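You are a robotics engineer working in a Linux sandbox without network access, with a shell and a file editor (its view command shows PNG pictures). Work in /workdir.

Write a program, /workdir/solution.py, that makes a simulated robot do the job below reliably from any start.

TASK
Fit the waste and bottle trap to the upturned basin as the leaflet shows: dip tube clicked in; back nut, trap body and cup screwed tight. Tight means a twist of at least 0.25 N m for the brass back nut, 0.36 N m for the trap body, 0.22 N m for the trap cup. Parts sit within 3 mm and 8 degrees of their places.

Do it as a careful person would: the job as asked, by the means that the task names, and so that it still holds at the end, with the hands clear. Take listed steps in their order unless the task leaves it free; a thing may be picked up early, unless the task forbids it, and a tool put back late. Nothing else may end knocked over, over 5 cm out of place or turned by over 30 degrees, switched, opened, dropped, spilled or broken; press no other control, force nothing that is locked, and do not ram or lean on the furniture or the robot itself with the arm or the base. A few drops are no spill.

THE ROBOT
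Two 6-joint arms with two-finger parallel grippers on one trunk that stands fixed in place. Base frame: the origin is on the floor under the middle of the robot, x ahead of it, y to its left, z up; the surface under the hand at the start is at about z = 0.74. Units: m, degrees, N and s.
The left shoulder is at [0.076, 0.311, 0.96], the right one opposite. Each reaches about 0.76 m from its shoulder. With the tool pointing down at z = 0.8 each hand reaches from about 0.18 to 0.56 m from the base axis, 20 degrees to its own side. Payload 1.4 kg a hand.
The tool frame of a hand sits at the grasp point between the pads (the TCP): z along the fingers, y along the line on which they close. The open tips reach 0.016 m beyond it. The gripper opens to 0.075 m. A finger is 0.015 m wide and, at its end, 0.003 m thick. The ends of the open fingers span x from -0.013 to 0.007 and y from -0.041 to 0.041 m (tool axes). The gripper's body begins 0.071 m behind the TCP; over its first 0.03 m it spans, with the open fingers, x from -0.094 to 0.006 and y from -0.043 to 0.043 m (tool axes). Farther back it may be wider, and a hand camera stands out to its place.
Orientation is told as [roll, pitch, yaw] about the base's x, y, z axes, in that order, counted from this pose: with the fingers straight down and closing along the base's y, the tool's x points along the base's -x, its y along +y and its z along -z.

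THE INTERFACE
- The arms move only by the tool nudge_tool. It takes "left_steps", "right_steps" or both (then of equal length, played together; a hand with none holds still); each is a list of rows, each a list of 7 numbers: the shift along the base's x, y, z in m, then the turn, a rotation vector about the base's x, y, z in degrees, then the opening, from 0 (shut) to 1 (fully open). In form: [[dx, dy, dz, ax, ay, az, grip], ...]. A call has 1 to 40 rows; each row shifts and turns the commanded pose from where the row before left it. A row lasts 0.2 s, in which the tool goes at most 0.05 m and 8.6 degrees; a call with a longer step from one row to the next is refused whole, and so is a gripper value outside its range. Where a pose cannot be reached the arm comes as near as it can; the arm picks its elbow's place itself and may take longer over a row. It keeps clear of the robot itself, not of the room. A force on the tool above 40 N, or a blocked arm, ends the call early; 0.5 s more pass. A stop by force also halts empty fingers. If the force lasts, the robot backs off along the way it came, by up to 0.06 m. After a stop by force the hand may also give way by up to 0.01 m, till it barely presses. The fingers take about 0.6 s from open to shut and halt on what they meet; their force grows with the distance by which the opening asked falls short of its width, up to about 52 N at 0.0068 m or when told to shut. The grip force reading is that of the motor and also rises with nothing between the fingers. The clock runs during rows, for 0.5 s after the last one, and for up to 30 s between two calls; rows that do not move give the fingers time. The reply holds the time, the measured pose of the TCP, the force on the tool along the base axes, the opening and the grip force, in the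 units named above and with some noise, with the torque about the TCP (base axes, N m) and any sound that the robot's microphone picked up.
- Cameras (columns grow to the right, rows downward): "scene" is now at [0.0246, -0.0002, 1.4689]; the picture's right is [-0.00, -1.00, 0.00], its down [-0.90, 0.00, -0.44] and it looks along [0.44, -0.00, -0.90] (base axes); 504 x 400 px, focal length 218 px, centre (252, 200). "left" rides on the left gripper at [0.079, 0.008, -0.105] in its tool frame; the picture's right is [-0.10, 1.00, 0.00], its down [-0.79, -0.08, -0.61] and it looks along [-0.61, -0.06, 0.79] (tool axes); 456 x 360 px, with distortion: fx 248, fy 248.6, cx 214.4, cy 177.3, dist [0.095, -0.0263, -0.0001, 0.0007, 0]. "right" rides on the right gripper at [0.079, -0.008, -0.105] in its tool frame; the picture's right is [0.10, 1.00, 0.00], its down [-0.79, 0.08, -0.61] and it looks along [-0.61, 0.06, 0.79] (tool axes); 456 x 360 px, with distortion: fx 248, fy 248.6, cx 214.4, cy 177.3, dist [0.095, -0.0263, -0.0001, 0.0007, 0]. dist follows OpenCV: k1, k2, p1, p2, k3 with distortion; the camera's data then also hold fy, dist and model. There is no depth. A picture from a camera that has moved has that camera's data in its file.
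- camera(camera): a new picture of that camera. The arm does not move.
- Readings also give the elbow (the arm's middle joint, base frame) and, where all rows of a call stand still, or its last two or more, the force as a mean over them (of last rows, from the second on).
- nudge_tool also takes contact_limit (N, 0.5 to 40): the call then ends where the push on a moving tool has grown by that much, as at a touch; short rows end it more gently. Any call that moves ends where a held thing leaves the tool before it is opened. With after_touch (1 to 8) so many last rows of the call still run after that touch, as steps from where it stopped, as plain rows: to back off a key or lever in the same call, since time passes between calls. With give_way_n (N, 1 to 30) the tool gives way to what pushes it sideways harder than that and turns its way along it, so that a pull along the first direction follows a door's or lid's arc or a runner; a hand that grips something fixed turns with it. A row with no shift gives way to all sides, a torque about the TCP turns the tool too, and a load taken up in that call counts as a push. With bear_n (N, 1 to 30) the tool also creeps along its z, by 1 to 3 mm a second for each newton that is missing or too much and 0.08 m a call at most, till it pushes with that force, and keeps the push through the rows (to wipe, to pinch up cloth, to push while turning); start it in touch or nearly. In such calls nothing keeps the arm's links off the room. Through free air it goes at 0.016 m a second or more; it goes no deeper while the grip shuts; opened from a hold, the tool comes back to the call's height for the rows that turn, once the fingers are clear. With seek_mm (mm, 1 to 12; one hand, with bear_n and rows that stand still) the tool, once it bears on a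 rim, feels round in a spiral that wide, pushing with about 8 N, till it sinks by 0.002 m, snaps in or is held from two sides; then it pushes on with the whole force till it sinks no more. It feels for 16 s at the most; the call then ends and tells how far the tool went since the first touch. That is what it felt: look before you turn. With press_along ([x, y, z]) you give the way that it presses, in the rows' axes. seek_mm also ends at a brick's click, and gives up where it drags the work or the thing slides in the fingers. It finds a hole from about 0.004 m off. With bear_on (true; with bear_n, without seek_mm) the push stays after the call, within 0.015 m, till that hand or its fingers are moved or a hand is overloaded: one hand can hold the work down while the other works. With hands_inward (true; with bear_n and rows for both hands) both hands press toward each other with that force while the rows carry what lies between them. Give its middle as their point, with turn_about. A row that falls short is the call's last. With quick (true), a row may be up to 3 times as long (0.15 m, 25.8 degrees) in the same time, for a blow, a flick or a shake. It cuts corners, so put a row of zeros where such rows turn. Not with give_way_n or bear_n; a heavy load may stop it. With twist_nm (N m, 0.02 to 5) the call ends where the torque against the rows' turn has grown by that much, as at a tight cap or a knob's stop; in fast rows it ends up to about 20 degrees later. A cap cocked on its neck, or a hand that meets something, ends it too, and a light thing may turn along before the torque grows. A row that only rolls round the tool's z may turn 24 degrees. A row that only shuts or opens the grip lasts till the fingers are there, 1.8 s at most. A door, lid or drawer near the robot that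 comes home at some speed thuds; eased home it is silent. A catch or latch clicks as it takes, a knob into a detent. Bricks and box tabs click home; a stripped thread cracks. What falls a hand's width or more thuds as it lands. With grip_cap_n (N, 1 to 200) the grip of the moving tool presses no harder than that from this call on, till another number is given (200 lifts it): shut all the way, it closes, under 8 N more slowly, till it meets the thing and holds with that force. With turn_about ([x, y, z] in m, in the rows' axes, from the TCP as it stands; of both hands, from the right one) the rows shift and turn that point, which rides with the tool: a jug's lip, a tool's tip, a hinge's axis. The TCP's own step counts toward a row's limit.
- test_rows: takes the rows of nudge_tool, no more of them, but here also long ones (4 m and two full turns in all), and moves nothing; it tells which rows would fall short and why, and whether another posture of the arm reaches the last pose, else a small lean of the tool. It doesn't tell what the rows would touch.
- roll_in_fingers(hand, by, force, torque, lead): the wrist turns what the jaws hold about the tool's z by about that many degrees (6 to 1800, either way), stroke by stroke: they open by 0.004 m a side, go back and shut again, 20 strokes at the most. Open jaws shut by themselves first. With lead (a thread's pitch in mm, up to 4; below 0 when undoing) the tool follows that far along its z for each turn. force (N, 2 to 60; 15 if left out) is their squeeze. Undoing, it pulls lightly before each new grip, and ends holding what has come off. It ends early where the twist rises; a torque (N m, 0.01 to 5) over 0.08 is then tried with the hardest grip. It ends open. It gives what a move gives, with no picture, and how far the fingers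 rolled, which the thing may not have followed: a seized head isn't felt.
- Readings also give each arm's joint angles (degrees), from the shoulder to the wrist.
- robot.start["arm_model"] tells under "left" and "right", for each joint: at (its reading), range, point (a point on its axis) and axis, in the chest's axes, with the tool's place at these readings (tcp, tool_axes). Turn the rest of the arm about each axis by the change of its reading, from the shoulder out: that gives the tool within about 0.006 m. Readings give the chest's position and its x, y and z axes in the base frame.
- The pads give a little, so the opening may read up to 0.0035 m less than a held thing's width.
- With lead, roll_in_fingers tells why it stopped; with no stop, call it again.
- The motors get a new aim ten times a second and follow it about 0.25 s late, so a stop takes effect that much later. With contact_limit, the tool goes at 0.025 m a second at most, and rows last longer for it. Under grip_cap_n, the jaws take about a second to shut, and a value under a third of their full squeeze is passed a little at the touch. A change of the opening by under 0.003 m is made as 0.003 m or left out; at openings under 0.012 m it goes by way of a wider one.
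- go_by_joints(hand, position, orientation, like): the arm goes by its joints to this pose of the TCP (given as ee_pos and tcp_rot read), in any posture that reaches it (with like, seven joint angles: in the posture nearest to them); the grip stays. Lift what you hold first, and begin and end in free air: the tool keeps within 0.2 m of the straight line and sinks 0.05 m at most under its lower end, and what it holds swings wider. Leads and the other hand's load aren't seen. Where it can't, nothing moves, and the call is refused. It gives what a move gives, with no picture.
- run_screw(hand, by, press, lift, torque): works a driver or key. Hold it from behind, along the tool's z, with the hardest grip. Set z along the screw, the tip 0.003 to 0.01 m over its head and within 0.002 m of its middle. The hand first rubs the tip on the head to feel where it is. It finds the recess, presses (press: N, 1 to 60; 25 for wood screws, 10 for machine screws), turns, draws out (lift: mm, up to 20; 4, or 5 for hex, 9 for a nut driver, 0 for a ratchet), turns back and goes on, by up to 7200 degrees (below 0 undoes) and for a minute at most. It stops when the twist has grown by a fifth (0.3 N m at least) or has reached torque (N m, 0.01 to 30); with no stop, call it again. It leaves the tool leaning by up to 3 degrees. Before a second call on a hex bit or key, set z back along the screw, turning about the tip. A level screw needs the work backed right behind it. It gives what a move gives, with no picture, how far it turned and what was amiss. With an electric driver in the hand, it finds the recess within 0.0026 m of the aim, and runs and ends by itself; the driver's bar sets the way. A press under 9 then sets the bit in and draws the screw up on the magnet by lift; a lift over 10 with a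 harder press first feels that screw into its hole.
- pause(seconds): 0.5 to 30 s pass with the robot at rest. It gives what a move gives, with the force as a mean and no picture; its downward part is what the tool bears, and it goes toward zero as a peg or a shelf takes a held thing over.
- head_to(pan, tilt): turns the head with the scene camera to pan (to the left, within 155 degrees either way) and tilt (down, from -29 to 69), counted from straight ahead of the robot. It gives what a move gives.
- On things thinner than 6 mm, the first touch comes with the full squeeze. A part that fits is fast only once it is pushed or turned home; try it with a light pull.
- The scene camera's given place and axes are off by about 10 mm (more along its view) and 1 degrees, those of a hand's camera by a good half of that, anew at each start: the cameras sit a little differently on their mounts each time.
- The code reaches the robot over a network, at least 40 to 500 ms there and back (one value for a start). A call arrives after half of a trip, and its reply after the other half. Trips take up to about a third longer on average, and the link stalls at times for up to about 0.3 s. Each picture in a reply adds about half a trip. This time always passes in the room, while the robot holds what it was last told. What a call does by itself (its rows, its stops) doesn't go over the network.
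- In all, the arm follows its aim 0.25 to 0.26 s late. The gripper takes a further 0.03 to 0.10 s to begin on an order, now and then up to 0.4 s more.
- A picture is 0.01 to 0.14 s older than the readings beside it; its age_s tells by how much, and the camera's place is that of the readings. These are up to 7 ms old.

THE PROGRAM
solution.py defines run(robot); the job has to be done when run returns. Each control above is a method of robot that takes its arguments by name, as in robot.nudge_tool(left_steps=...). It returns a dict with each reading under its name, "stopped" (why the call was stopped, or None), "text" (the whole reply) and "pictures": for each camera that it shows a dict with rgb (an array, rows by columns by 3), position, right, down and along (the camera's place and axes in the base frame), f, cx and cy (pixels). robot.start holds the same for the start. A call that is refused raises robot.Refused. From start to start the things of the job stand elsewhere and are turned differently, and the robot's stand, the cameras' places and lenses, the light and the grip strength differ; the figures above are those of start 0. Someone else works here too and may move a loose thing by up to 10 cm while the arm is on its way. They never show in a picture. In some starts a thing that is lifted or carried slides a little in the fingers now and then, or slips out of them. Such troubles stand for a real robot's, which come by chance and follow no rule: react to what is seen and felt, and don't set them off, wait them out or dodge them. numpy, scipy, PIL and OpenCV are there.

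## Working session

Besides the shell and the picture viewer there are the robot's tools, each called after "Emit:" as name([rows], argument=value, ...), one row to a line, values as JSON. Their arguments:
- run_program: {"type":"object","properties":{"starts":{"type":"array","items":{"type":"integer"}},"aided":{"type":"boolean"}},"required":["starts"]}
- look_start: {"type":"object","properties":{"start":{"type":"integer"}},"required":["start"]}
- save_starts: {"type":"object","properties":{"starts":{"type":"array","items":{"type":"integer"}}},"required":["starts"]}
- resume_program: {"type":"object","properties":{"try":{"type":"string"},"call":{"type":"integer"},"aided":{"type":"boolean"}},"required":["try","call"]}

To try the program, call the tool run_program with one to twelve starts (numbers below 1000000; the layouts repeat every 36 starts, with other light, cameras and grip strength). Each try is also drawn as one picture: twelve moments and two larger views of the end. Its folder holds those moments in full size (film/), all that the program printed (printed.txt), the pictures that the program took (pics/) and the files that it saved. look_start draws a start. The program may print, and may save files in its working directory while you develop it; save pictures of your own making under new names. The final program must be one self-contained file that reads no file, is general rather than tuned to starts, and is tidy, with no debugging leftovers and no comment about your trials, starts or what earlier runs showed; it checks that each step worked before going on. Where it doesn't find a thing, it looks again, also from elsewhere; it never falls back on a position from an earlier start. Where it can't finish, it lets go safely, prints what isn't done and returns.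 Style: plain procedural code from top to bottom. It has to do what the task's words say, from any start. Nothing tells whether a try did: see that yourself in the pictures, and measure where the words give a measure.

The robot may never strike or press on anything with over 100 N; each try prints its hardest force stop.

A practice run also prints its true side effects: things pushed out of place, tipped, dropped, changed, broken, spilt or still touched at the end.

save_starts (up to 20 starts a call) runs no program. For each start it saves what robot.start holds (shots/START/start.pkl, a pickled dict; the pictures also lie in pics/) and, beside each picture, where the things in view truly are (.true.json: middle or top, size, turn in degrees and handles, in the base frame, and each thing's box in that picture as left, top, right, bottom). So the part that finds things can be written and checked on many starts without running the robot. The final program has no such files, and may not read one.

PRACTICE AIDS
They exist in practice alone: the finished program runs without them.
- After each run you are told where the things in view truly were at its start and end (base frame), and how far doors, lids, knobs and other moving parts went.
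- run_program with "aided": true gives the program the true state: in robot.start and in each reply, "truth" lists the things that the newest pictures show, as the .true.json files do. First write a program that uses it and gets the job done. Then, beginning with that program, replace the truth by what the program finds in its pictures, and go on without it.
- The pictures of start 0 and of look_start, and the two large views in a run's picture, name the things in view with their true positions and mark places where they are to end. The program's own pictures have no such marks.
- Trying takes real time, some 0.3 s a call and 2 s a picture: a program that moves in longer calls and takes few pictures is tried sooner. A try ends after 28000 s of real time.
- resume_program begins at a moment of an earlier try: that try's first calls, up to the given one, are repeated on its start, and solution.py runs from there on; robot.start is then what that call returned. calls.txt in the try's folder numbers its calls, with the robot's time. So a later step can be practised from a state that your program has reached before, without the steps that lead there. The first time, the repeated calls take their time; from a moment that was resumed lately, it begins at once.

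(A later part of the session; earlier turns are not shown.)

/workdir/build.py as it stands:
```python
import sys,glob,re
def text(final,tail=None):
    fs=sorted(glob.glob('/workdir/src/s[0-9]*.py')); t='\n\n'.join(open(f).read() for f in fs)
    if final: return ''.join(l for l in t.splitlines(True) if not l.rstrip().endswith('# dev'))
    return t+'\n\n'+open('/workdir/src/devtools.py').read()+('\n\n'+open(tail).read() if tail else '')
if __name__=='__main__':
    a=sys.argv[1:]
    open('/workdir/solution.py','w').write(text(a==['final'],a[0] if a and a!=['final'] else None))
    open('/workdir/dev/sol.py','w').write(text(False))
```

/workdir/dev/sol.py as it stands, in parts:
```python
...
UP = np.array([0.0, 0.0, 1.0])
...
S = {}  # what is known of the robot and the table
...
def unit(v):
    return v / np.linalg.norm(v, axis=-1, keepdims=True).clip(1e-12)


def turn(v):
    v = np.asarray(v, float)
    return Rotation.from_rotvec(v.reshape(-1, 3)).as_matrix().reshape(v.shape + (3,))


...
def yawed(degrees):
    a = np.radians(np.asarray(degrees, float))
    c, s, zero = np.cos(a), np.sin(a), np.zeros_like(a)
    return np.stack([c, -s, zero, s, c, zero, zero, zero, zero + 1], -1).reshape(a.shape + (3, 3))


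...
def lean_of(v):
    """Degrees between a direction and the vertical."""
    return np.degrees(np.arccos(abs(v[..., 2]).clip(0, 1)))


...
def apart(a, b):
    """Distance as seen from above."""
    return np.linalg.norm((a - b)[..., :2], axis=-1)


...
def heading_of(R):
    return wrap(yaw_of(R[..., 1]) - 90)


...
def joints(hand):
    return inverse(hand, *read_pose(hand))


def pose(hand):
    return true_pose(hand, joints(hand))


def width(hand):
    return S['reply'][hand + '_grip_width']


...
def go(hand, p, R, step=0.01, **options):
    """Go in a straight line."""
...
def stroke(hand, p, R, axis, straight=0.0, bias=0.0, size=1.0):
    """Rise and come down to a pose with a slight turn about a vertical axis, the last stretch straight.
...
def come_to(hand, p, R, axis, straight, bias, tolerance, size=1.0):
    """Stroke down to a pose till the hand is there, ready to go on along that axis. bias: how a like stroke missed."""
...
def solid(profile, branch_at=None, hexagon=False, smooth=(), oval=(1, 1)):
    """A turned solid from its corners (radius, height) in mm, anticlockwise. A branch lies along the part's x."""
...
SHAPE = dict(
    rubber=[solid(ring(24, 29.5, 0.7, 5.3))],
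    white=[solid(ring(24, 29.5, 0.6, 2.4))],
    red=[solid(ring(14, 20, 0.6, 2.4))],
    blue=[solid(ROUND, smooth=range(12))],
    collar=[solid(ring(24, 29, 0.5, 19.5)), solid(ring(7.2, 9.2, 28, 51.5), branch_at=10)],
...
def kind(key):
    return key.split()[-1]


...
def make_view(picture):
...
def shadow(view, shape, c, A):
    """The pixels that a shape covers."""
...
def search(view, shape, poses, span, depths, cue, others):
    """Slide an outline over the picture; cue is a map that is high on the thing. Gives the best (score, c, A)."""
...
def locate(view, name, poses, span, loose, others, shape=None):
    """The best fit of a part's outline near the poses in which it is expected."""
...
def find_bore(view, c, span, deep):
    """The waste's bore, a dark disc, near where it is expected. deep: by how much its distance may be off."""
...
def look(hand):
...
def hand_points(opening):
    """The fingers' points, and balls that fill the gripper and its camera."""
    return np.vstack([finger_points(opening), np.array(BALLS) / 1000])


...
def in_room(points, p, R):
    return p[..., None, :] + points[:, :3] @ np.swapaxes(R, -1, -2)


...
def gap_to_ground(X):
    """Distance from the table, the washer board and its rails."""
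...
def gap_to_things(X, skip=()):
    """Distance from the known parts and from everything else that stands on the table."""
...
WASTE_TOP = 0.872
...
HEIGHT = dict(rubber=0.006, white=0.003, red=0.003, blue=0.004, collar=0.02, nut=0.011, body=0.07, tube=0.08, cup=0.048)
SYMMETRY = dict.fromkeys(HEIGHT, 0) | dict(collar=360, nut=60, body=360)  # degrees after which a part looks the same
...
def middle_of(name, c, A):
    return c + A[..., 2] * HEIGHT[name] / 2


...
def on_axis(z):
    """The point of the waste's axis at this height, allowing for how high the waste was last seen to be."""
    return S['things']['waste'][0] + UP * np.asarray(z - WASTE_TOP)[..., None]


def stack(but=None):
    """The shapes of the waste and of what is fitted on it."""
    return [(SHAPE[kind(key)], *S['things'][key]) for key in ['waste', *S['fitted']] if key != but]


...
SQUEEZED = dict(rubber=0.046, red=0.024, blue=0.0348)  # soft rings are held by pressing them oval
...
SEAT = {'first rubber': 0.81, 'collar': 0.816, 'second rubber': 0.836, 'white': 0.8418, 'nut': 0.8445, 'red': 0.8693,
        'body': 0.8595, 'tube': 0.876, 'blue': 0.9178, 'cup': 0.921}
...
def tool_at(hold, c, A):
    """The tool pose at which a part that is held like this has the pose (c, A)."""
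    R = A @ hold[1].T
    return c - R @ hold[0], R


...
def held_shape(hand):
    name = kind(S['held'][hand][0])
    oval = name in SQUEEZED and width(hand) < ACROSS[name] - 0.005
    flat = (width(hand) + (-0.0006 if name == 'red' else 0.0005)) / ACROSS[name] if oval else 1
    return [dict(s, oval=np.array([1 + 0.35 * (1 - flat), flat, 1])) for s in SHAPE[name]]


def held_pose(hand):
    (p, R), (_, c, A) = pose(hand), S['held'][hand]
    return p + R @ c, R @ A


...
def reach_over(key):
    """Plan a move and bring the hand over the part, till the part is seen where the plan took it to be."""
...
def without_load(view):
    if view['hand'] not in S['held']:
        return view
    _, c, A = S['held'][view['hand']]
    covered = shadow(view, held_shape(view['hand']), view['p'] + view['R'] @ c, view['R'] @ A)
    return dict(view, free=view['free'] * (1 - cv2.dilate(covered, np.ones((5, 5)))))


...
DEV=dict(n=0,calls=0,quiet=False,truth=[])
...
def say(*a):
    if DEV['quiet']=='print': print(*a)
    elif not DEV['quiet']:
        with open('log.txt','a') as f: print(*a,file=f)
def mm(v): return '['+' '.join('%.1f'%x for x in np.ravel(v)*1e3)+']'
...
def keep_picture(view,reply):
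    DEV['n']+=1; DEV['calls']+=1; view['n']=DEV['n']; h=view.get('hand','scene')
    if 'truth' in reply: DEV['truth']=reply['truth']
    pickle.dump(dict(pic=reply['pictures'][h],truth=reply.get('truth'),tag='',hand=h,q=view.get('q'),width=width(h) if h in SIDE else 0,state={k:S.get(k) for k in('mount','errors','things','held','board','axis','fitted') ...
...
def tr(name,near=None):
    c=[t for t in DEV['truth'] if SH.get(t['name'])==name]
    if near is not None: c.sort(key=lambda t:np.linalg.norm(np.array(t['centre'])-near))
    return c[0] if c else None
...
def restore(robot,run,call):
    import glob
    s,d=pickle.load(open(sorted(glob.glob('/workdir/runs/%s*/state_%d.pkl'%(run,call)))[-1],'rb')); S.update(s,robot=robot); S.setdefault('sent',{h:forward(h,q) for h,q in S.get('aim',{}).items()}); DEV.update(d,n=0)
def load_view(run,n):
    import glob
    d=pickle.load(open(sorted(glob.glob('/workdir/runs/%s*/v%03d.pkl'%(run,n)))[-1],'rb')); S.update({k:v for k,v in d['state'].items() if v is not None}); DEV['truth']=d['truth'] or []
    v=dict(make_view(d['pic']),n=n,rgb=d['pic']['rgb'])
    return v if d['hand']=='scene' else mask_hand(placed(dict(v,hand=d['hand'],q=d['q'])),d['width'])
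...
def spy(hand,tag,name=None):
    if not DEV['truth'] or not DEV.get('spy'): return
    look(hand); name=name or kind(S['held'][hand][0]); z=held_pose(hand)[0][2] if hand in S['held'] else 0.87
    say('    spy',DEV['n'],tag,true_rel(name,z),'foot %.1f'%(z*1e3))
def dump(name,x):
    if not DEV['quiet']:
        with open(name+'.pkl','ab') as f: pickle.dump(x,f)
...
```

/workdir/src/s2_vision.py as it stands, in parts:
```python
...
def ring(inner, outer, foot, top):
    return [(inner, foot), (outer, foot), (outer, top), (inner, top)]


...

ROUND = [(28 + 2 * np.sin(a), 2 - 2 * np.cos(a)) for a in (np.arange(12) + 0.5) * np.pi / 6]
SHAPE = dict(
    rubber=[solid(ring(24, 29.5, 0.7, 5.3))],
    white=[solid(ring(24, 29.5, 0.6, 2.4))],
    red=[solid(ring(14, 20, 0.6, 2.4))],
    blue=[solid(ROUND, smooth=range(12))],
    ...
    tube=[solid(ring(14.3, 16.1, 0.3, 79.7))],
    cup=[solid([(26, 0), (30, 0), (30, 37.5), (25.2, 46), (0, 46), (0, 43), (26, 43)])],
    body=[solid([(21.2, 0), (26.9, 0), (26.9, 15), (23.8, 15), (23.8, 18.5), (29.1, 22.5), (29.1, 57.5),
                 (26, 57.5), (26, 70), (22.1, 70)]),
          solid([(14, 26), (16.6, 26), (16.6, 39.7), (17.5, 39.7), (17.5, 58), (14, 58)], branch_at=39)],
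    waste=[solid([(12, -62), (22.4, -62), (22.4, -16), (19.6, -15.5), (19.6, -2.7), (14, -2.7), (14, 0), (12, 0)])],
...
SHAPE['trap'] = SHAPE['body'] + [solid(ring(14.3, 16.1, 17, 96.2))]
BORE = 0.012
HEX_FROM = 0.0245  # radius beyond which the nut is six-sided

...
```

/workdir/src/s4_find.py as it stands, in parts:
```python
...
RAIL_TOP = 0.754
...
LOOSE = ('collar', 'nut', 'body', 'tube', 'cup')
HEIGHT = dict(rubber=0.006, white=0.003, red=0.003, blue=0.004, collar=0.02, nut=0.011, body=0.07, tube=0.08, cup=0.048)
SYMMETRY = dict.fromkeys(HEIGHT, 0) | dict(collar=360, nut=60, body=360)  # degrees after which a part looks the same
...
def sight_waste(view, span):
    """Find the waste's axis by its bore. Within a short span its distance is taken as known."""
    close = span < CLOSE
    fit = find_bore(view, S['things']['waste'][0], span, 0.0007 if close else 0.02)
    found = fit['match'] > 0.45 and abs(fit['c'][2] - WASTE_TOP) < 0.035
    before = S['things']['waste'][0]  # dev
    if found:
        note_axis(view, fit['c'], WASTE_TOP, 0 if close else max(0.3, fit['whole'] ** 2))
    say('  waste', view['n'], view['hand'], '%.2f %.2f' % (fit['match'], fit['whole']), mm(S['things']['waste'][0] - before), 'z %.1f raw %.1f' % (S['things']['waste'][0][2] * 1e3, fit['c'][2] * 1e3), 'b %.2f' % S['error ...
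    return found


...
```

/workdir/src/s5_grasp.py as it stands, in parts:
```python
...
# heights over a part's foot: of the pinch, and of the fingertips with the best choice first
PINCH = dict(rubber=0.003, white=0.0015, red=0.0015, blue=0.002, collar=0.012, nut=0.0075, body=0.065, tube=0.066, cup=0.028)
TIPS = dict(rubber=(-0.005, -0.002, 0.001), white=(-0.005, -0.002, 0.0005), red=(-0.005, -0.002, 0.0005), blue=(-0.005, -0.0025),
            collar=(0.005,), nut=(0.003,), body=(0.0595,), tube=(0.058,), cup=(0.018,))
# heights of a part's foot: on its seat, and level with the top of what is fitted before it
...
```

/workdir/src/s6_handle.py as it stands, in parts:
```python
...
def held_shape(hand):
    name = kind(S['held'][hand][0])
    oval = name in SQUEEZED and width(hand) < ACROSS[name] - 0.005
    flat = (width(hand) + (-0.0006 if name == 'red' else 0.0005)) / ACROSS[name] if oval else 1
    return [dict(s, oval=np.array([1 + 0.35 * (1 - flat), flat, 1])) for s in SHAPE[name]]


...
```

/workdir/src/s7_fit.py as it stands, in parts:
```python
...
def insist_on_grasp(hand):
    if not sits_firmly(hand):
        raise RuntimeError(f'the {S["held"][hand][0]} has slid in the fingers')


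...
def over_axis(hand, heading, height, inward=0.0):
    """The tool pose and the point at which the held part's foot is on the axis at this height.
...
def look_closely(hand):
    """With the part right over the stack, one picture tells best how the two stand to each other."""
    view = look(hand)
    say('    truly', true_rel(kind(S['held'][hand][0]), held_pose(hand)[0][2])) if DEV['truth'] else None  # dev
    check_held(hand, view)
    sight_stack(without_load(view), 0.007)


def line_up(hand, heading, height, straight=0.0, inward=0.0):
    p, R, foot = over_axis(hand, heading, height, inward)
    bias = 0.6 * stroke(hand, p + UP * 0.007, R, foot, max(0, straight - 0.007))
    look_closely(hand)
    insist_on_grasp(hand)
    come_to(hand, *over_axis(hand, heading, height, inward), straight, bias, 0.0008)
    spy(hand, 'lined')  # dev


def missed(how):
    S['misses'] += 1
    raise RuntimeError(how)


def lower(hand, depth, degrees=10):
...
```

```bash
cd /workdir; cat > dev/g1.py <<'E'
from sol import *
import sys,glob,pickle,re
DEV['quiet']=True
def load(R,n):
    run=R.split('/')[-1]
    v=load_view(run+'/../'+run,n); w=pickle.load(open(R+'/v%03d.pkl'%n,'rb'))['width']
    S['reply']={v['hand']+'_grip_width':w}; return v
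rows=[]
for R in sorted(sum([glob.glob('/workdir/runs/%s*'%a) for a in sys.argv[1:]],[])):
    L=open(R+'/log.txt').read()
    ns=list(map(int,re.findall(r'spy (\d+) lined',L))); ns=[n-2 if '069' in R else n-1 for n in ns]+ns
    ns+=list(map(int,re.findall(r'seated [a-z ]+ (\d+) True',L)))
    for n in sorted(set(ns)):
        S.clear(); v=load(R,n); hand=v['hand']
        if tr('basin') is None: continue
        b=np.array(tr('basin')['centre'])*[1,1,0]; fits={}; w=v
        if hand in S['held']:
            key,c,A=S['held'][hand]; name=kind(key); hc,hA=v['p']+v['R']@c,v['R']@A; w=without_load(v)
            T=tr(name,hc); t=np.array(T['centre'])-b-yawed(T['yaw'])[:,0]*dict(collar=.0115,body=.0145).get(name,0)
            ft=locate(v,name,[(hc,hA)],0.006,(0.01,3,0.006),stack(),held_shape(hand))
            if ft['match']>.5: fits['h_'+name+('_oval' if name in SQUEEZED and width(hand)<.05 else '')]=(middle_of(name,ft['c'],ft['A']),t)
        m=re.search(r'seated ([a-z ]+) %d True'%n,L)
        if m:
            key=m[1]; name=kind(key); T=tr(name,np.r_[b[:2],SEAT[key]]); 
            ft=locate(v,name,[(on_axis(SEAT[key]),yawed(y)) for y in range(0,SYMMETRY[name] or 1,15)],0.012,(0.01,3,0.006),stack())
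            t=np.array(T['centre'])-b-yawed(T['yaw'])[:,0]*dict(collar=.0115,body=.0145).get(name,0)
            if ft['match']>.5: fits[name]=(middle_of(name,ft['c'],ft['A']),t)
            if name in('body','tube','cup'): w=dict(v,free=v['free']*(1-shadow(v,SHAPE[name],ft['c'],ft['A'])))
        for key in('nut','body','tube'):
            if key in S['fitted']:
                ft=locate(w,key,[S['things'][key]],0.012,(0.015,[2,2,5],0.006),stack(key))
                if ft['match']>.5 and ft['seen']>70: fits[key]=(middle_of(key,ft['c'],ft['A']),UP*(SEAT[key]+(0.0355 if key=='body' else HEIGHT[key]/2)))
        if 'body' not in S['fitted']:
            fb=find_bore(w,S['things']['waste'][0],0.012,0.02)
            if fb['whole']>.8: fits['bore']=(fb['c'],UP*WASTE_TOP)
        rows.append((R[-10:],n,v['eye'],fits))
pickle.dump(rows,open('g1.pkl','wb'))
pairs={}
for R,n,eye,F in rows:
    ks=sorted(F)
    for i,a in enumerate(ks):
        for b in ks[i+1:]:
            d=unit(F[a][0]+F[b][0]-2*eye); e=(F[a][0]-F[b][0])-(F[a][1]-F[b][1]); up=unit(np.cross(np.cross(d,UP),d))
            pairs.setdefault((a,b),[]).append([e@d*1e3,e@up*1e3])
for k,v in sorted(pairs.items()): print('%-14s %-14s n%3d'%(*k,len(v)),np.median(v,0).round(1),np.std(v,0).round(1))
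E
python3 build.py; cd dev; time python3 g1.py 060 063 069
```

```text
blue           body           n  2 [ 1.  -0.4] [0.1 0.3]
blue           tube           n  3 [-0.7 -0. ] [0.3 0.5]
body           cup            n  1 [-1.4 -1. ] [0. 0.]
body           h_blue         n 37 [-1.6  0.4] [1.9 0.7]
body           h_blue_oval    n  9 [-4.1 -0.9] [1.5 0.5]
body           h_cup          n  6 [-0.4  0.2] [1.4 0.4]
body           h_tube         n 26 [-1.6 -0.3] [1.5 0.8]
body           nut            n  1 [-3.2  1. ] [0. 0.]
body           tube           n 11 [-1.2  0.2] [2.2 0.5]
bore           collar         n  8 [1.3 0.1] [1.7 0.4]
bore           h_body         n  6 [6.2 0.1] [2.2 0.9]
bore           h_collar       n  6 [-0.1  0.4] [3.5 0.3]
bore           h_nut          n  2 [ 0.3 -0. ] [2.  0.7]
bore           h_red_oval     n  4 [-0.2 -0.6] [2.4 0.1]
bore           h_rubber       n  2 [ 1.6 -0.4] [0.3 0.4]
bore           h_rubber_oval  n 17 [-0.  -0.8] [1.  0.5]
bore           h_white        n 16 [ 1.1 -0.4] [0.8 0.3]
bore           nut            n 14 [ 3.5 -0.4] [2.6 0.2]
bore           red            n  6 [ 6.  -0.5] [1.9 0.2]
bore           rubber         n 12 [ 3.4 -0.1] [4.  0.9]
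bore           white          n  9 [ 2.3 -0.5] [1.4 0.4]
h_blue         nut            n  1 [ 5.3 -0.2] [0. 0.]
h_blue_oval    tube           n  1 [4.9 1.3] [0. 0.]
h_body         nut            n  5 [-1.4 -0.1] [2.5 0.5]
h_cup          tube           n  2 [1.  0.3] [0.1 0.2]
h_red_oval     nut            n  6 [ 0.2 -0.4] [2.6 0.3]
h_tube         nut            n  1 [-2.5  1.1] [0. 0.]
nut            red            n  5 [-0.   0.2] [1.  0.3]
real	2m7.350s
user	1m58.001s
sys	0m1.232s
```

```bash
cd /workdir; cat dev/show.py | head -20; python3 dev/show.py 069_start3 3 2 110 146r 148r 159r 19r 23r 25r
```

```text
# show.py run cols scale half n1 n2 ... : pictures with fits (upright); half=0 -> whole picture
import sys,pickle,cv2,numpy as np,os,glob
run=sorted(glob.glob('/workdir/runs/'+sys.argv[1]+'*'))[-1];cols=int(sys.argv[2]);sc=float(sys.argv[3]);hw=int(sys.argv[4]);F=[]
if os.path.exists(run+'/fits.pkl'):
    with open(run+'/fits.pkl','rb') as f:
        while True:
            try:F.append(pickle.load(f))
            except EOFError:break
ims=[]
for a in sys.argv[5:]:
    raw=a.endswith('r');n=int(a.rstrip('r'));d=pickle.load(open(run+'/v%03d.pkl'%n,'rb'))
    im=cv2.resize(d['pic']['rgb'][:,:,::-1],None,fx=sc,fy=sc,interpolation=cv2.INTER_CUBIC);im=(255*(im/255.)**0.8).astype(np.uint8);mid=np.array([214,160.]);txt='%d %s'%(n,d['tag'])
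    for k,name,c,A,fit,px,w in F:
        if k==n and len(px):
            mid=px.mean(0);txt+=' %s %.2f'%(name,fit)
            for p,u in zip(px,w):
                if abs(p).max()<2000 and not raw: cv2.circle(im,tuple(np.round(((p+0.5)*sc-0.5)*8).astype(int)),7 if sc>1.6 else 4,(0,255,0) if u>0.25 else (0,0,255),-1,cv2.LINE_AA,3)
    if hw:
        x=int(np.clip(mid[0],0,455)*sc);y=int(np.clip(mid[1],0,359)*sc);h=int(hw*sc);im=cv2.copyMakeBorder(im,h,h,h,h,0)[y:y+2*h,x:x+2*h]
    if d['hand']!='scene': im=im[::-1,::-1].copy()
```

View /workdir/dev/z.png

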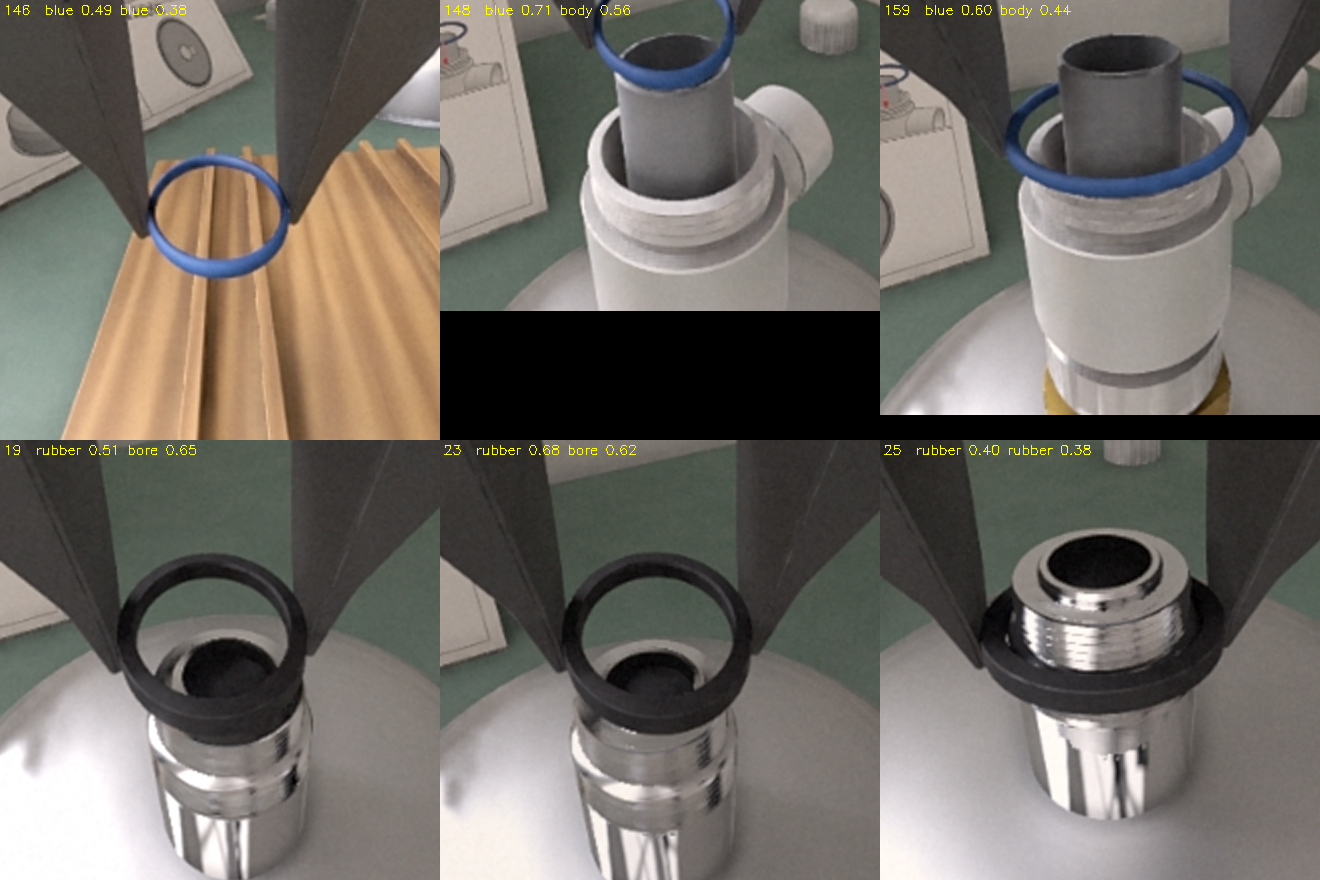

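```bash
cd /workdir; cat > dev/g2.py <<'E'
from sol import *
import sys,glob,pickle,re,sol
DEV['quiet']=True
def load(R,n):
    run=R.split('/')[-1]
    v=load_view(run+'/../'+run,n); w=pickle.load(open(R+'/v%03d.pkl'%n,'rb'))['width']
    S['reply']={v['hand']+'_grip_width':w}; return v
if __name__=='__main__':
  ims=[]
  for a in sys.argv[2:]:
    n=int(a); R=sorted(glob.glob('/workdir/runs/%s*'%sys.argv[1]))[-1]; v=load(R,n); hand=v['hand']; key,c,A=S['held'][hand]; name=kind(key)
    hc,hA=v['p']+v['R']@c,v['R']@A; out=[]; best=None
    for tip in(0,-4,4,-8,8):
        ft=locate(v,name,[(hc,turn(np.radians(tip)*v['R'][:,1])@hA)],0.006,(0.004,4,0.004),stack(),held_shape(hand))
        z=ft['A'][:,2]@yawed(heading_of(v['R'])); out.append('%.2f %+.1f/%+.1f d%+.1f|'%(ft['match'],*np.degrees(z[:2]),(ft['c']-hc)@unit(hc-v['eye'])*1e3))
        best=ft if best is None or ft['match']>best['match'] else best
    print(n,'t%d'%tr(name,hc)['tilt'],*out)
    sc=4; px,w=best['dbg']; im=cv2.resize(v['rgb'][:,:,::-1],None,fx=sc,fy=sc,interpolation=cv2.INTER_CUBIC); im=(255*(im/255.)**0.6).astype(np.uint8)
    for p,u in zip(px,w): cv2.circle(im,tuple(np.round(((p+0.5)*sc-0.5)*8).astype(int)),9,(0,255,0) if u>0.25 else (0,0,255),-1,cv2.LINE_AA,3)
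    x,y=(px.mean(0)*sc).astype(int); ims.append(cv2.copyMakeBorder(im,220,220,220,220,0)[y:y+440,x:x+440][::-1,::-1])
  cv2.imwrite('z.png',np.hstack(ims[:3]))
E
cd dev; python3 g2.py 069_start3 146 19 25 148 23 159 28
```

```text
146 t0 0.52 +0.4/+0.3 d-0.8| 0.50 +0.2/+0.3 d-0.5| 0.59 +3.3/+0.5 d+2.2| 0.43 -0.7/-0.1 d+3.2| 0.62 +4.7/-0.0 d-1.0|
19 t1 0.59 +0.9/-1.0 d+0.4| 0.52 -0.2/+0.6 d-2.0| 0.67 +3.2/-0.1 d+1.3| 0.42 -3.5/-0.3 d+2.0| 0.62 +4.6/-0.2 d+0.2|
25 t6 0.33 +2.6/-0.6 d+2.1| 0.30 -3.7/+0.8 d+1.7| 0.44 +5.2/+0.4 d-1.5| 0.24 -6.2/-0.8 d+2.3| 0.29 +7.6/+0.8 d-3.0|
148 t3 0.71 +0.2/-0.1 d-1.2| 0.70 -0.3/+0.2 d+0.4| 0.71 +0.4/+0.1 d-1.7| 0.32 -5.1/+0.1 d+2.9| 0.63 +3.4/-0.2 d+3.4|
23 t4 0.72 -1.1/-0.0 d+1.3| 0.71 -1.4/+0.6 d+1.9| 0.68 -0.1/-0.1 d+0.9| 0.55 -4.2/+0.4 d+0.3| 0.39 +4.8/-0.8 d+0.6|
159 t3 0.62 -2.8/+2.4 d-3.8| 0.63 -3.3/+2.5 d-3.3| 0.60 +0.1/-0.5 d-0.9| 0.50 -5.4/+2.9 d+2.2| 0.56 +4.0/+2.4 d+2.2|
28 t1 0.64 +0.4/+0.1 d-0.5| 0.65 +0.1/+0.1 d+0.0| 0.65 +0.7/+0.0 d-1.0| 0.44 -3.7/+0.7 d-1.1| 0.39 +6.2/-1.0 d+3.3|
```

View /workdir/dev/z.png

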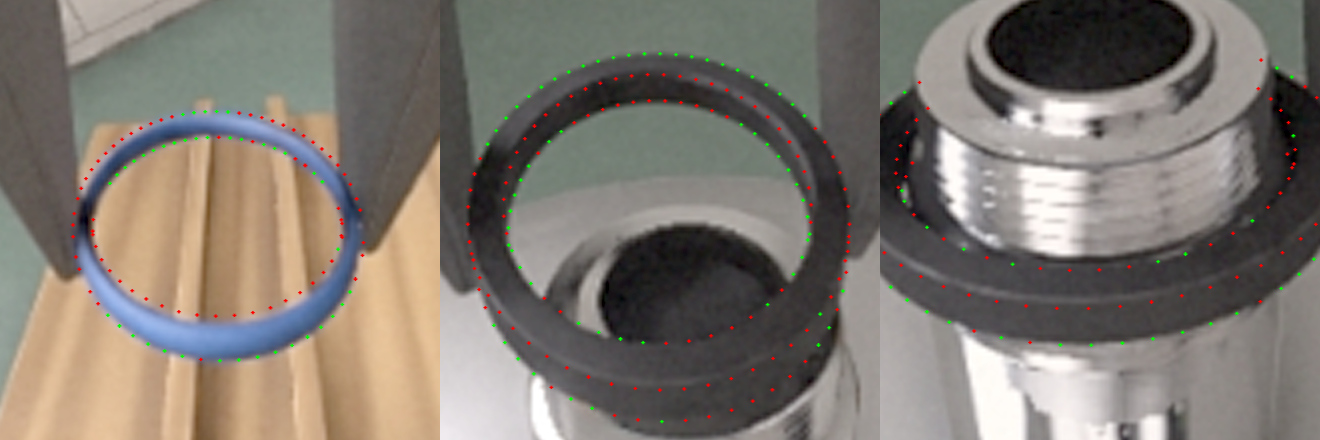

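```bash
cd /workdir/dev; cat > g3.py <<'E'
from g2 import *
V={}
for R in sorted(glob.glob('/workdir/runs/06[039]*')):
    for n in sorted(set(map(int,re.findall(r'held (\d+) ',open(R+'/log.txt').read())))):
        d=pickle.load(open(R+'/v%03d.pkl'%n,'rb')); h=d['state']['held'].get(d['hand'])
        if not h or kind(h[0]) not in SQUEEZED or d['width']>.05: continue
        DEV['truth']=d['truth']; S.clear(); v=load(R,n); hc=v['p']+v['R']@h[1]; T=tr(kind(h[0]),hc)
        if T and T['tilt']<=1 and T['centre'][2]>.78: V.setdefault(kind(h[0]),[]).append((R,n))
for name,L in V.items():
    print(name,len(L))
    res={}
    for R,n in L[:14]:
        S.clear(); v=load(R,n); hand=v['hand']; key,c,A=S['held'][hand]; hc=v['p']+v['R']@c; hA=yawed(heading_of(v['R']))
        fl=held_shape(hand)[0]['oval'][1]
        for k in(0,.1,.2,.3):
          for cord in ((2,1.75) if name=='blue' else (0,)):
            base=[solid([(30-cord + cord * np.sin(a), 2 - cord * np.cos(a)) for a in (np.arange(12) + 0.5) * np.pi / 6], smooth=range(12))] if cord else SHAPE[name]
            sh=[dict(s,oval=np.array([1+k*(1-fl),fl,1])) for s in base]
            ft=max([locate(v,name,[(hc,turn(np.radians(t)*v['R'][:,1])@hA)],0.006,(0.006,4,0.004),stack(),sh) for t in(0,-3)],key=lambda f:f['match'])
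            z=ft['A'][:,2]@hA; res.setdefault((k,cord),[]).append([ft['match'],np.degrees(z[0]),(ft['c']-hc)@unit(hc-v['eye'])*1e3])
    for k,r in res.items(): print('  ',k,np.median(r,0).round(2),np.std(r,0).round(2))
E
time python3 g3.py
```

```text
rubber 31
   (0, 0) [ 0.74 -0.42 -0.58] [0.06 0.85 0.89]
   (0.1, 0) [ 0.73  0.16 -0.02] [0.05 0.78 0.89]
   (0.2, 0) [ 0.71  0.73 -0.13] [0.04 0.8  0.81]
   (0.3, 0) [0.71 1.46 0.38] [0.04 0.95 0.79]
red 8
   (0, 0) [ 0.53 -1.28 -0.46] [0.04 1.82 2.27]
   (0.1, 0) [ 0.51 -0.14 -0.03] [0.05 1.65 1.11]
   (0.2, 0) [0.49 1.34 0.13] [0.05 1.26 2.23]
   (0.3, 0) [0.49 2.3  2.3 ] [0.07 1.22 1.39]
blue 7
   (0, 2) [ 0.73 -0.58  1.82] [0.11 0.69 0.64]
   (0, 1.75) [ 0.93 -0.02  0.93] [0.05 0.37 0.72]
   (0.1, 2) [0.71 0.79 1.84] [0.12 0.64 0.89]
   (0.1, 1.75) [0.93 1.09 1.38] [0.05 0.57 1.11]
   (0.2, 2) [0.65 1.53 2.15] [0.11 0.67 1.  ]
   (0.2, 1.75) [0.91 2.2  1.75] [0.06 0.66 0.94]
   (0.3, 2) [0.63 2.22 2.57] [0.11 0.85 0.49]
   (0.3, 1.75) [0.9  2.87 2.23] [0.05 0.72 0.8 ]
real	0m24.076s
user	0m22.440s
sys	0m0.452s
```

```bash
cd /workdir; python3 - <<'E'
import sys; sys.path.insert(0,'dev'); from ed import *
sub('s2_vision.py',"ROUND = [(28 + 2 * np.sin(a), 2 - 2 * np.cos(a))","ROUND = [(28.25 + 1.75 * np.sin(a), 2 - 1.75 * np.cos(a))")
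sub('s6_handle.py',"oval=np.array([1 + 0.35 * (1 - flat), flat, 1])","oval=np.array([1, flat, 1])")
sub('s4_find.py',"0.0007 if close else 0.02)","0.00005 if close else 0.02)")
E
python3 build.py; cd dev; cat > g4.py <<'E'
from g2 import *
V={}
for R in sorted(glob.glob('/workdir/runs/06[039]*')):
    for n,name,z in re.findall(r'seen (\d+) (?:first |second )?(\w+) .*raw z (\S+) .*\n  held',open(R+'/log.txt').read()):
        if float(z)<760: V.setdefault(name,[]).append((R,int(n)))
tor=lambda o,c:[solid([(o-c + c * np.sin(a), 2 - c * np.cos(a)) for a in (np.arange(12) + 0.5) * np.pi / 6], smooth=range(12))]
rg=lambda *a:[solid(ring(*a))]
P=dict(red=(rg,[(14,20,.6,2.4),(14.5,20,.6,2.4),(13.5,20,.6,2.4),(14,20,.9,2.1),(14,20,.3,2.7),(15,20,.6,2.4)]),blue=(tor,[(30,1.75),(30,1.6),(30,1.9)]),
  rubber=(rg,[(24,29.5,.7,5.3),(23.6,29.5,.7,5.3),(24.4,29.5,.7,5.3),(24,29.5,.3,5.7),(24,29.5,1,5)]),white=(rg,[(24,29.5,.6,2.4),(23.6,29.5,.6,2.4),(24.4,29.5,.6,2.4),(24,29.5,.2,2.8),(24,29.5,.9,2.1)]))
for name,(mk,ps) in P.items():
    res={}
    for R,n in V[name][:10]:
        S.clear(); v=load(R,n); c=min([t[0] for k,t in S['things'].items() if kind(k)==name],key=lambda c:apart(c,v['p']))
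        for p in ps:
            ft=locate(v,name,[(c,np.eye(3))],0.008,(0.006,4,0.004),stack(),mk(*p)); res.setdefault(p,[]).append([ft['match'],lean_of(ft['A'][:,2]),(ft['c'][2]-RAIL_TOP)*1e3])
    for k,r in res.items(): print(name,k,np.mean(r,0).round(2),np.std(r,0).round(1))
E
python3 g4.py
```

```text
red (14, 20, 0.6, 2.4) [ 0.51  1.04 -2.27] [0.  0.4 4.8]
red (14.5, 20, 0.6, 2.4) [ 0.58  1.35 -2.34] [0.1 0.3 4.7]
red (13.5, 20, 0.6, 2.4) [ 0.49  1.11 -1.9 ] [0.1 0.5 4.9]
red (14, 20, 0.9, 2.1) [ 0.59  1.68 -1.66] [0.1 0.3 4.8]
red (14, 20, 0.3, 2.7) [ 0.49  1.   -2.58] [0.  0.7 4.8]
red (15, 20, 0.6, 2.4) [ 0.62  0.89 -2.22] [0.1 0.4 4.7]
blue (30, 1.75) [0.82 0.6  0.11] [0.1 0.3 1.1]
blue (30, 1.6) [ 0.75  0.73 -0.11] [0.1 0.3 1. ]
blue (30, 1.9) [0.75 0.65 0.44] [0.1 0.2 1. ]
rubber (24, 29.5, 0.7, 5.3) [0.78 0.82 0.07] [0.  0.4 1. ]
rubber (23.6, 29.5, 0.7, 5.3) [0.77 1.11 0.17] [0.  0.3 1. ]
rubber (24.4, 29.5, 0.7, 5.3) [0.59 0.79 0.14] [0.  0.5 1. ]
rubber (24, 29.5, 0.3, 5.7) [ 0.8   0.81 -0.28] [0.  0.4 1. ]
rubber (24, 29.5, 1, 5) [0.6  1.32 0.26] [0.  0.6 1. ]
white (24, 29.5, 0.6, 2.4) [ 0.66  0.74 -0.62] [0.  0.2 0.7]
white (23.6, 29.5, 0.6, 2.4) [ 0.56  0.7  -0.52] [0.1 0.4 0.7]
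white (24.4, 29.5, 0.6, 2.4) [ 0.69  0.64 -0.8 ] [0.  0.2 0.7]
white (24, 29.5, 0.2, 2.8) [ 0.62  0.65 -0.89] [0.  0.2 0.7]
white (24, 29.5, 0.9, 2.1) [ 0.63  0.83 -0.19] [0.1 0.3 0.9]
```

```bash
cd /workdir; python3 - <<'E'
import sys; sys.path.insert(0,'dev'); from ed import *
sub('s2_vision.py',"ring(24, 29.5, 0.7, 5.3)","ring(23.8, 29.5, 0.5, 5.5)")
sub('s2_vision.py',"ring(24, 29.5, 0.6, 2.4)","ring(24.2, 29.4, 0.7, 2.3)")
sub('s2_vision.py',"ring(14, 20, 0.6, 2.4)","ring(14.8, 20, 0.7, 2.3)")
sub('s2_vision.py',"[(26, 0), (30, 0), (30, 37.5), (25.2, 46), (0, 46), (0, 43), (26, 43)]","[(26.3, 0), (30.3, 0), (30.3, 37.9), (25.5, 46.5), (0, 46.5), (0, 43), (26.3, 43)]")
sub('s2_vision.py',"""[(21.2, 0), (26.9, 0), (26.9, 15), (23.8, 15), (23.8, 18.5), (29.1, 22.5), (29.1, 57.5),
                 (26, 57.5), (26, 70), (22.1, 70)]""","""[(21.5, 0), (27.2, 0), (27.2, 15.2), (24.1, 15.2), (24.1, 18.7), (29.45, 22.8), (29.45, 58.2),
                 (26.3, 58.2), (26.3, 70.8), (22.4, 70.8)]""")
sub('s2_vision.py',"[(14, 26), (16.6, 26), (16.6, 39.7), (17.5, 39.7), (17.5, 58), (14, 58)], branch_at=39)","[(14.2, 26), (16.8, 26), (16.8, 40.2), (17.7, 40.2), (17.7, 58.7), (14.2, 58.7)], branch_at=39.5)")
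sub('s2_vision.py',"BORE = 0.012\n","BORE = 0.0119\n")
sub('s5_grasp.py',"body=(0.0595,)","body=(0.0607,)")
sub('s5_grasp.py',"nut=0.0075, body=0.065,","nut=0.0075, body=0.066,")
sub('s4_find.py',"body=0.07, tube","body=0.071, tube")
cut('s7_fit.py','line_up','''
def line_up(hand, heading, height, straight=0.0, inward=0.0):
    p, R, foot = over_axis(hand, heading, height, inward)
    come_to(hand, p, R, foot, straight, 0.6 * stroke(hand, p + UP * 0.009, R, foot, max(0, straight - 0.009)), 0.0025)
    for _ in range(2):
        look_closely(hand)
        insist_on_grasp(hand)
        p, R, foot = over_axis(hand, heading, height, inward)
        off = np.linalg.norm(held_pose(hand)[0] - foot)
        come_to(hand, p, R, foot, straight, S['line']['bias'], 0.0008)
        if off < 0.004:
            break
    spy(hand, 'lined')  # dev
''')
E
f(){ awk "/== $2 call/,/== $3 call/" runs/$1/log.txt | grep -Ev "^== retry|viewpoint|${6:-zzz}" | cut -c1-${5:-125} | head -${4:-40}; }; f 069_start5 collar nut 70 110 '^  seen|^  waste|truly|^ plan'
```

```text
== collar call 62 t156
  held 28 0.62 [-0.8 -0.0 -0.9] tip 0.8 w 57.0 
  held 29 0.58 [-0.1 0.2 0.1] tip 0.1 w 57.0 
  held 30 0.57 [0.1 -0.1 -0.1] tip 0.2 w 57.0 
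    spy 31 lined {9 -11 880 t2 y-60} foot 874.9
    lowered, held up 7.2 w 57.0
 TROUBLE the collar does not go down
  held 32 0.56 [0.1 -0.1 -0.1] tip 0.1 w 57.0 
  held 33 0.57 [-0.0 0.0 0.1] tip 0.1 w 57.0 
  held 34 0.57 [0.1 0.0 -0.1] tip 0.1 w 57.0 
    spy 35 lined {10 -11 881 t2 y-61} foot 875.3
    lowered, held up 6.5 w 57.0
 TROUBLE the collar does not go down
  held 36 0.60 [0.1 -0.0 -0.0] tip 0.5 w 57.0 
  held 37 0.53 [-0.0 0.0 0.1] tip 0.1 w 57.0 
  held 38 0.55 [0.0 -0.1 -0.1] tip 0.1 w 57.0 
    spy 39 lined {7 -10 880 t2 y-60} foot 874.4
    lowered, held up 2.7 w 57.0
  held 40 0.53 [0.7 0.0 0.4] tip 2.7 w 57.0 
    spy 41 down {1 -11 826 t1 y-90} foot 817.0
 seated collar 42 True 0.59 [-1.0 -0.6 1.4] lean 1.5 {1 -11 826 t0 y-90} 
== second rubber call 110 t279
  held 45 0.66 [-3.0 0.0 -0.9] tip 1.9 w 45.8 
  held 46 0.70 [-0.3 -0.0 -0.1] tip 0.9 w 45.8 
  held 47 0.30 [14.3 0.9 6.7] tip 6.1 w 45.5 unseen
 TROUBLE the second rubber slipped out of the fingers
 seated second rubber 48 False 0.45 [12.0 -0.4 4.8] lean 2.6 {0 0 813 t0 y-59} (np.float32(0.011137962), np.fl
 seated second rubber 49 True 0.34 [2.2 -0.4 -1.4] lean 1.0 {0 0 813 t0 y-59} 
== white call 128 t329
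  held 52 0.71 [-1.8 -0.1 -1.4] tip 1.7 w 58.1 
  held 53 0.54 [-0.0 0.2 -0.2] tip 0.4 w 58.1 
  held 54 0.54 [0.1 -0.1 -0.1] tip 0.4 w 58.1 
    spy 55 lined {1 -1 879 t4 y-152} foot 882.0
  held 56 0.41 [-2.9 -0.6 -1.9] tip 11.4 w 58.1 
 TROUBLE the white caught on the waste
  held 57 0.78 [3.6 0.6 3.0] tip 16.0 w 58.1 
  held 58 0.76 [0.1 0.0 -0.2] tip 0.1 w 58.1 
  held 59 0.68 [0.1 0.0 -0.1] tip 0.1 w 58.1 
    spy 60 lined {2 -1 881 t1 y-152} foot 883.0
  held 61 0.59 [-0.1 0.0 -0.1] tip 1.1 w 58.1 
    spy 62 down {1 0 849 t3 y178} foot 848.5
 seated white 63 True 0.58 [-2.3 -0.8 2.2] lean 1.3 {1 0 843 t0 y178} 
== nut call 163 t411
```

```bash
cd /workdir; f(){ awk "/== $2 call/,/== $3 call/" runs/$1/log.txt | grep -Ev "^== retry|viewpoint|${6:-zzz}" | cut -c1-${5:-125} | head -${4:-40}; }; f 069_start3 red tube 44 125 'truly|^  stack|spy'; echo; python3 - <<'E'
import pickle,glob
last=None
for f in sorted(glob.glob('/workdir/runs/069_start5/v*.pkl')):
    T=pickle.load(open(f,'rb'))['truth'] or []
    b=[(t['centre'][:2],t['yaw']) for t in T if 'basin' in t['name']]
    if b and b!=last: print(f[-7:-4],b[0],end=' '); last=b
E
```

```text
== red call 361 t959
 plan red left cost 3/3 tilt 15 hd -57
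  seen 86 red 0.65 1.00 raw z 750.6 lean 1.3 [527.8 275.2 752.4] {off -5 1 -1 y-64/-60}
  seen 87 red 0.52 1.00 raw z 752.1 lean 1.6 [528.0 275.2 753.3] {off -5 1 -0 y-64/-60}
  held 88 0.15 [15.7 1.2 5.2] tip 45.8 w 23.2 unseen
 TROUBLE the red slipped out of the fingers
 find again red
board [463.6 301.9 740.0] 116 0.06
  seen 90 red 0.54 1.00 raw z 750.4 lean 0.6 [526.1 275.0 753.8] {off -6 2 0 y-64/0}
 plan red left cost 5/3 tilt 30 hd 33
  seen 91 red 0.50 1.00 raw z 754.1 lean 1.7 [526.6 275.8 754.0] {off -5 3 1 y-64/29}
  seen 92 red 0.51 1.00 raw z 753.7 lean 1.4 [525.5 278.1 753.9] {off -6 5 0 y-64/30}
  held 93 0.33 [-1.7 0.3 2.5] tip 0.5 w 21.8 
  held 94 0.43 [-1.9 -0.8 2.2] tip 1.0 w 21.8 
  held 95 0.36 [2.3 0.7 -3.0] tip 0.6 w 21.8 
    pinched 40.9
    pinched 40.9
 seated red 98 True 0.67 [-0.7 0.1 -0.6] lean 1.9 {-1 0 870 t0 y-116} 
== body call 416 t1126
 plan body right cost 3/2 tilt -30 hd 101 -> [440.0 -320.0] up
  seen 99 body 0.68 1.00 raw z 768.1 lean 89.1 [340.2 -278.0 768.1] {off -10 5 0 y-166/104}
  seen 100 body 0.69 1.00 raw z 767.5 lean 89.1 [340.1 -278.5 767.5] {off -10 5 0 y-166/103}
    OFF [-3.5 -2.0 11.5] [-0.5  1.4  0.7 -1.4  0.3  0.8]
   !! c430 stopped in row 1 (right hand): the force on the tool passed its limit at 40 N (the readings are from after the sto
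  bad width 0.0622
    OFF [0.2 0.6 9.9] [-0.5  1.4  0.5 -1.4  0.2 -0.6]
   !! c440 stopped in row 1 (right hand): the force on the tool passed its limit at 40 N (the readings are from after the sto
  held 101 0.16 [-13.1 -3.3 28.5] tip 21.3 w 0.8 unseen
 TROUBLE the body slipped out of the fingers
 find again body
  seen 102 body 0.74 1.00 raw z 769.8 lean 88.7 [341.9 -286.4 769.8] {off -9 3 0 y-165/104}
 plan body right cost 3/2 tilt -30 hd 102 -> [440.0 -320.0] up
  seen 103 body 0.68 1.00 raw z 768.9 lean 89.2 [342.4 -282.6 768.9] {off -9 6 0 y-165/105}
  seen 104 body 0.67 1.00 raw z 767.6 lean 89.1 [342.6 -283.1 767.6] {off -9 6 0 y-165/104}
    OFF [0.3 0.8 9.9] [-0.5  1.4  0.3 -1.4  0.3 -0.6]
   !! c459 stopped in row 1 (right hand): the force on the tool passed its limit at 40 N (the readings are from after the sto
  bad width 0.0641
    OFF [1.8 1.5 8.6] [-0.3  1.4  0.4 -1.4  0.2 -0.6]
   !! c469 stopped in row 1 (right hand): the force on the tool passed its limit at 40 N (the readings are from after the sto
  bad width 0.063
 TROUBLE the fingers missed the body
 plan body right cost 3/2 tilt -30 hd 101 -> [440.0 -320.0] up
  seen 105 body 0.69 1.00 raw z 769.1 lean 89.3 [342.7 -284.6 769.1] {off -9 4 0 y-164/105}
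  seen 106 body 0.72 1.00 raw z 767.9 lean 89.2 [342.5 -283.5 767.9] {off -10 5 0 y-164/105}

001 ([0.53, 0.04], -90.0) 071 ([0.529, 0.039], -90.0) 074 ([0.533, 0.016], -91.0) 081 ([0.533, 0.016], -92.0) 084 ([0.533, 0.017], -92.0) 
```

```bash
cd /workdir; awk '/== nut/,/== red/' runs/069_start5/log.txt | grep -v '^  seen' | cut -c1-130 | sed -n '9,26p'; awk '/== body/,/== tube/' runs/069_start3/log.txt | sed -n '28,36p' | cut -c1-120; python3 dev/show.py 069_start3 2 1.3 0 104r 101r
```

```text
  waste 69 right 0.42 0.21 [0.0 0.0 0.0] z 872.2 raw 873.4 b 0.26
    spy 70 lined {-1 -1 880 t1 y145} foot 875.2
    spy 71 on 0.7 {0 0 860 t0 y134} foot 854.3
    spy 72 turned {0 0 859 t0 y84} foot 851.7
  held 73 0.59 [-0.1 -0.1 0.0] tip 0.7 w 51.8 
    pulled up 1.3 of 11.0
   !! c190 right hand out of reach, approached as far as the arm can: row 1 (row 1: the arm can't take that pose from this posture
   !! c191 right hand out of reach, approached as far as the arm can: row 1 (row 1: the arm can't take that pose from this posture
 screwing nut 6.8 left tilt 30 from 6 to -53
    sight 74 0.40 [4.3 -24.3 -0.1] z 854.0 {0 0 859 t0 y82}
   !! c393 stopped in row 6 (left hand): twist
    twist free 0.12 0.28 0.60
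  tight after 1389 z 846.3 free [0.09 0.13 0.17] higher 0.0
  waste 99 left 1.00 1.00 [0.5 -1.9 -1.1] z 872.3 raw 872.8 b -0.06
 seated nut 99 True 0.57 [-1.5 -0.9 2.0] lean 2.1 {0 0 850 t0 y126} 
== red call 400 t1044
  seen 106 body 0.72 1.00 raw z 767.9 lean 89.2 [342.5 -283.5 767.9] {off -10 5 0 y-164/105}
    OFF [0.3 1.1 8.3] [-0.3  1.4  0.4 -1.4  0.1 -0.6]
  held 107 0.25 [3.7 7.2 -2.9] tip 1.0 w 50.1 unseen
  held 108 0.26 [2.4 6.9 -0.6] tip 1.0 w 50.1 unseen
 plan body right cost 0/0 tilt 20 hd -2
  NOT seen 109 body 0.20 0.87 None {off 27 2 -1 y74/74}
 find again body
  seen 110 body 0.61 0.93 raw z 738.1 lean 1.9 [404.9 -317.7 739.8] {off -10 5 -1 y74/73}
 plan body right cost 0/0 tilt 20 hd -3
```

View /workdir/dev/z.png

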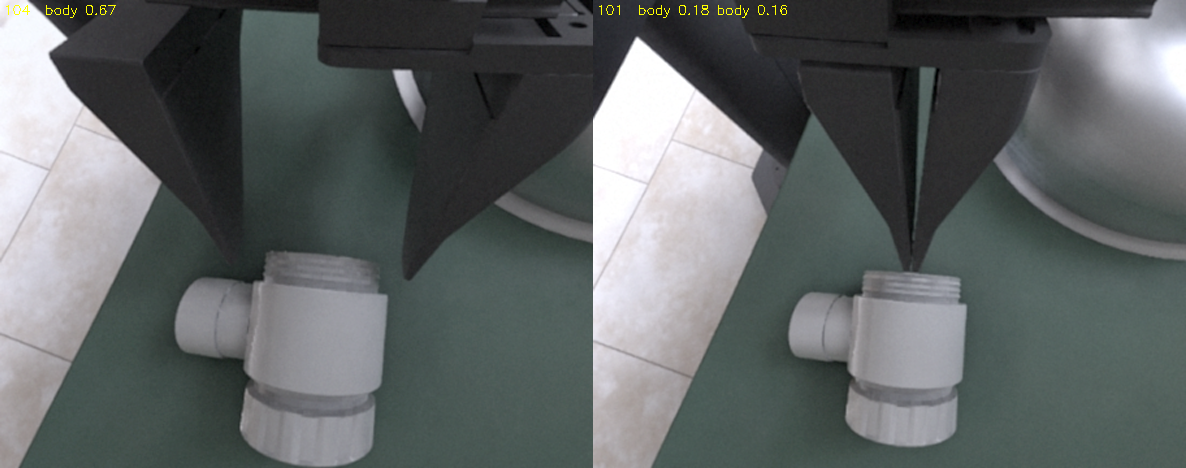

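```bash
cd /workdir; python3 - <<'E'
import pickle,numpy as np
for n in (68,70,71,72,73):
    d=pickle.load(open('/workdir/runs/069_start5/v%03d.pkl'%n,'rb')); print(n,d['hand'],np.degrees(d['q']).round(1))
E
sed -n '187,193p' runs/069_start5/calls.txt | cut -c1-330; grep -h "can't take" runs/069_start5/log.txt | cut -c60-260; awk '/== nut/,/== red/' runs/069_start5/log.txt | grep plan
cat > dev/t5.py <<'E'
def run(robot):
    import traceback
    try:
        restore(robot,'069_start3',416); DEV.update(spy=True)
        key='body'; grasp,place=reach_over(key); hand=grasp['hand']
        p,R=tool_at(grasp['hold'],*S['things'][key]); say('R',R.round(2).tolist(),mm(p))
        stroke(hand,p+UP*0.03,R,p,0.01)
        for h in (.025,.02,.015,.01,.005,0):
            go(hand,p+UP*h,R); say(h,mm(pose(hand)[0]-p),S['reply'][hand+'_contact_force'],S['reply'][hand+'_wrist_torque'],np.degrees(joints(hand)).round())
        look(hand); S['reply']=robot.head_to(pan=-35,tilt=62); r=robot.camera(camera='scene'); keep_picture(make_view(r['pictures']['scene']),r)
        q=joints(hand)[None]; X=in_room(hand_points(width(hand)),*pose(hand)); r=hand_points(width(hand))[:,3]
        for g in (gap_to_things(X)-r,gap_to_ground(X)-r): say(mm(g.min()),mm(hand_points(width(hand))[g.argmin()]))
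    except Exception as e:
        say('EXC',repr(e),*[f'{f.name}:{f.lineno}' for f in traceback.extract_tb(e.__traceback__)[1:]])
E
python3 build.py dev/t5.py
```

```text
68 right [ 36.2  58.1  37.5  52.4  80.1 -17.5]
70 right [ 33.8  52.5  51.9  43.4  79.4 -18.5]
71 right [35.2 51.7 58.2 36.8 86.6 -7.9]
72 right [ 41.2  62.7  36.8  56.2 117.3  40.2]
73 right [ 40.8  63.5  34.9  57.4 117.   40.5]
187 479.8 s nudge_tool
188 480.1 s camera
189 482.2 s nudge_tool
190 484.2 s nudge_tool
191 485.1 s nudge_tool
192 492.5 s nudge_tool
193 498.9 s nudge_tool
e arm can: row 1 (row 1: the arm can't take that pose from this posture; short by 0.0 m and 4.0 degrees)
e arm can: row 1 (row 1: the arm can't take that pose from this posture; short by 0.011 m and 1.0 degrees)
e arm can: row 1 (row 1: the arm can't take that pose from this posture; short by 0.0 m and 3.0 degrees)
 plan nut right cost 5/0 tilt 35 hd 9
 plan nut right cost 6/0 tilt 35 hd 7
```

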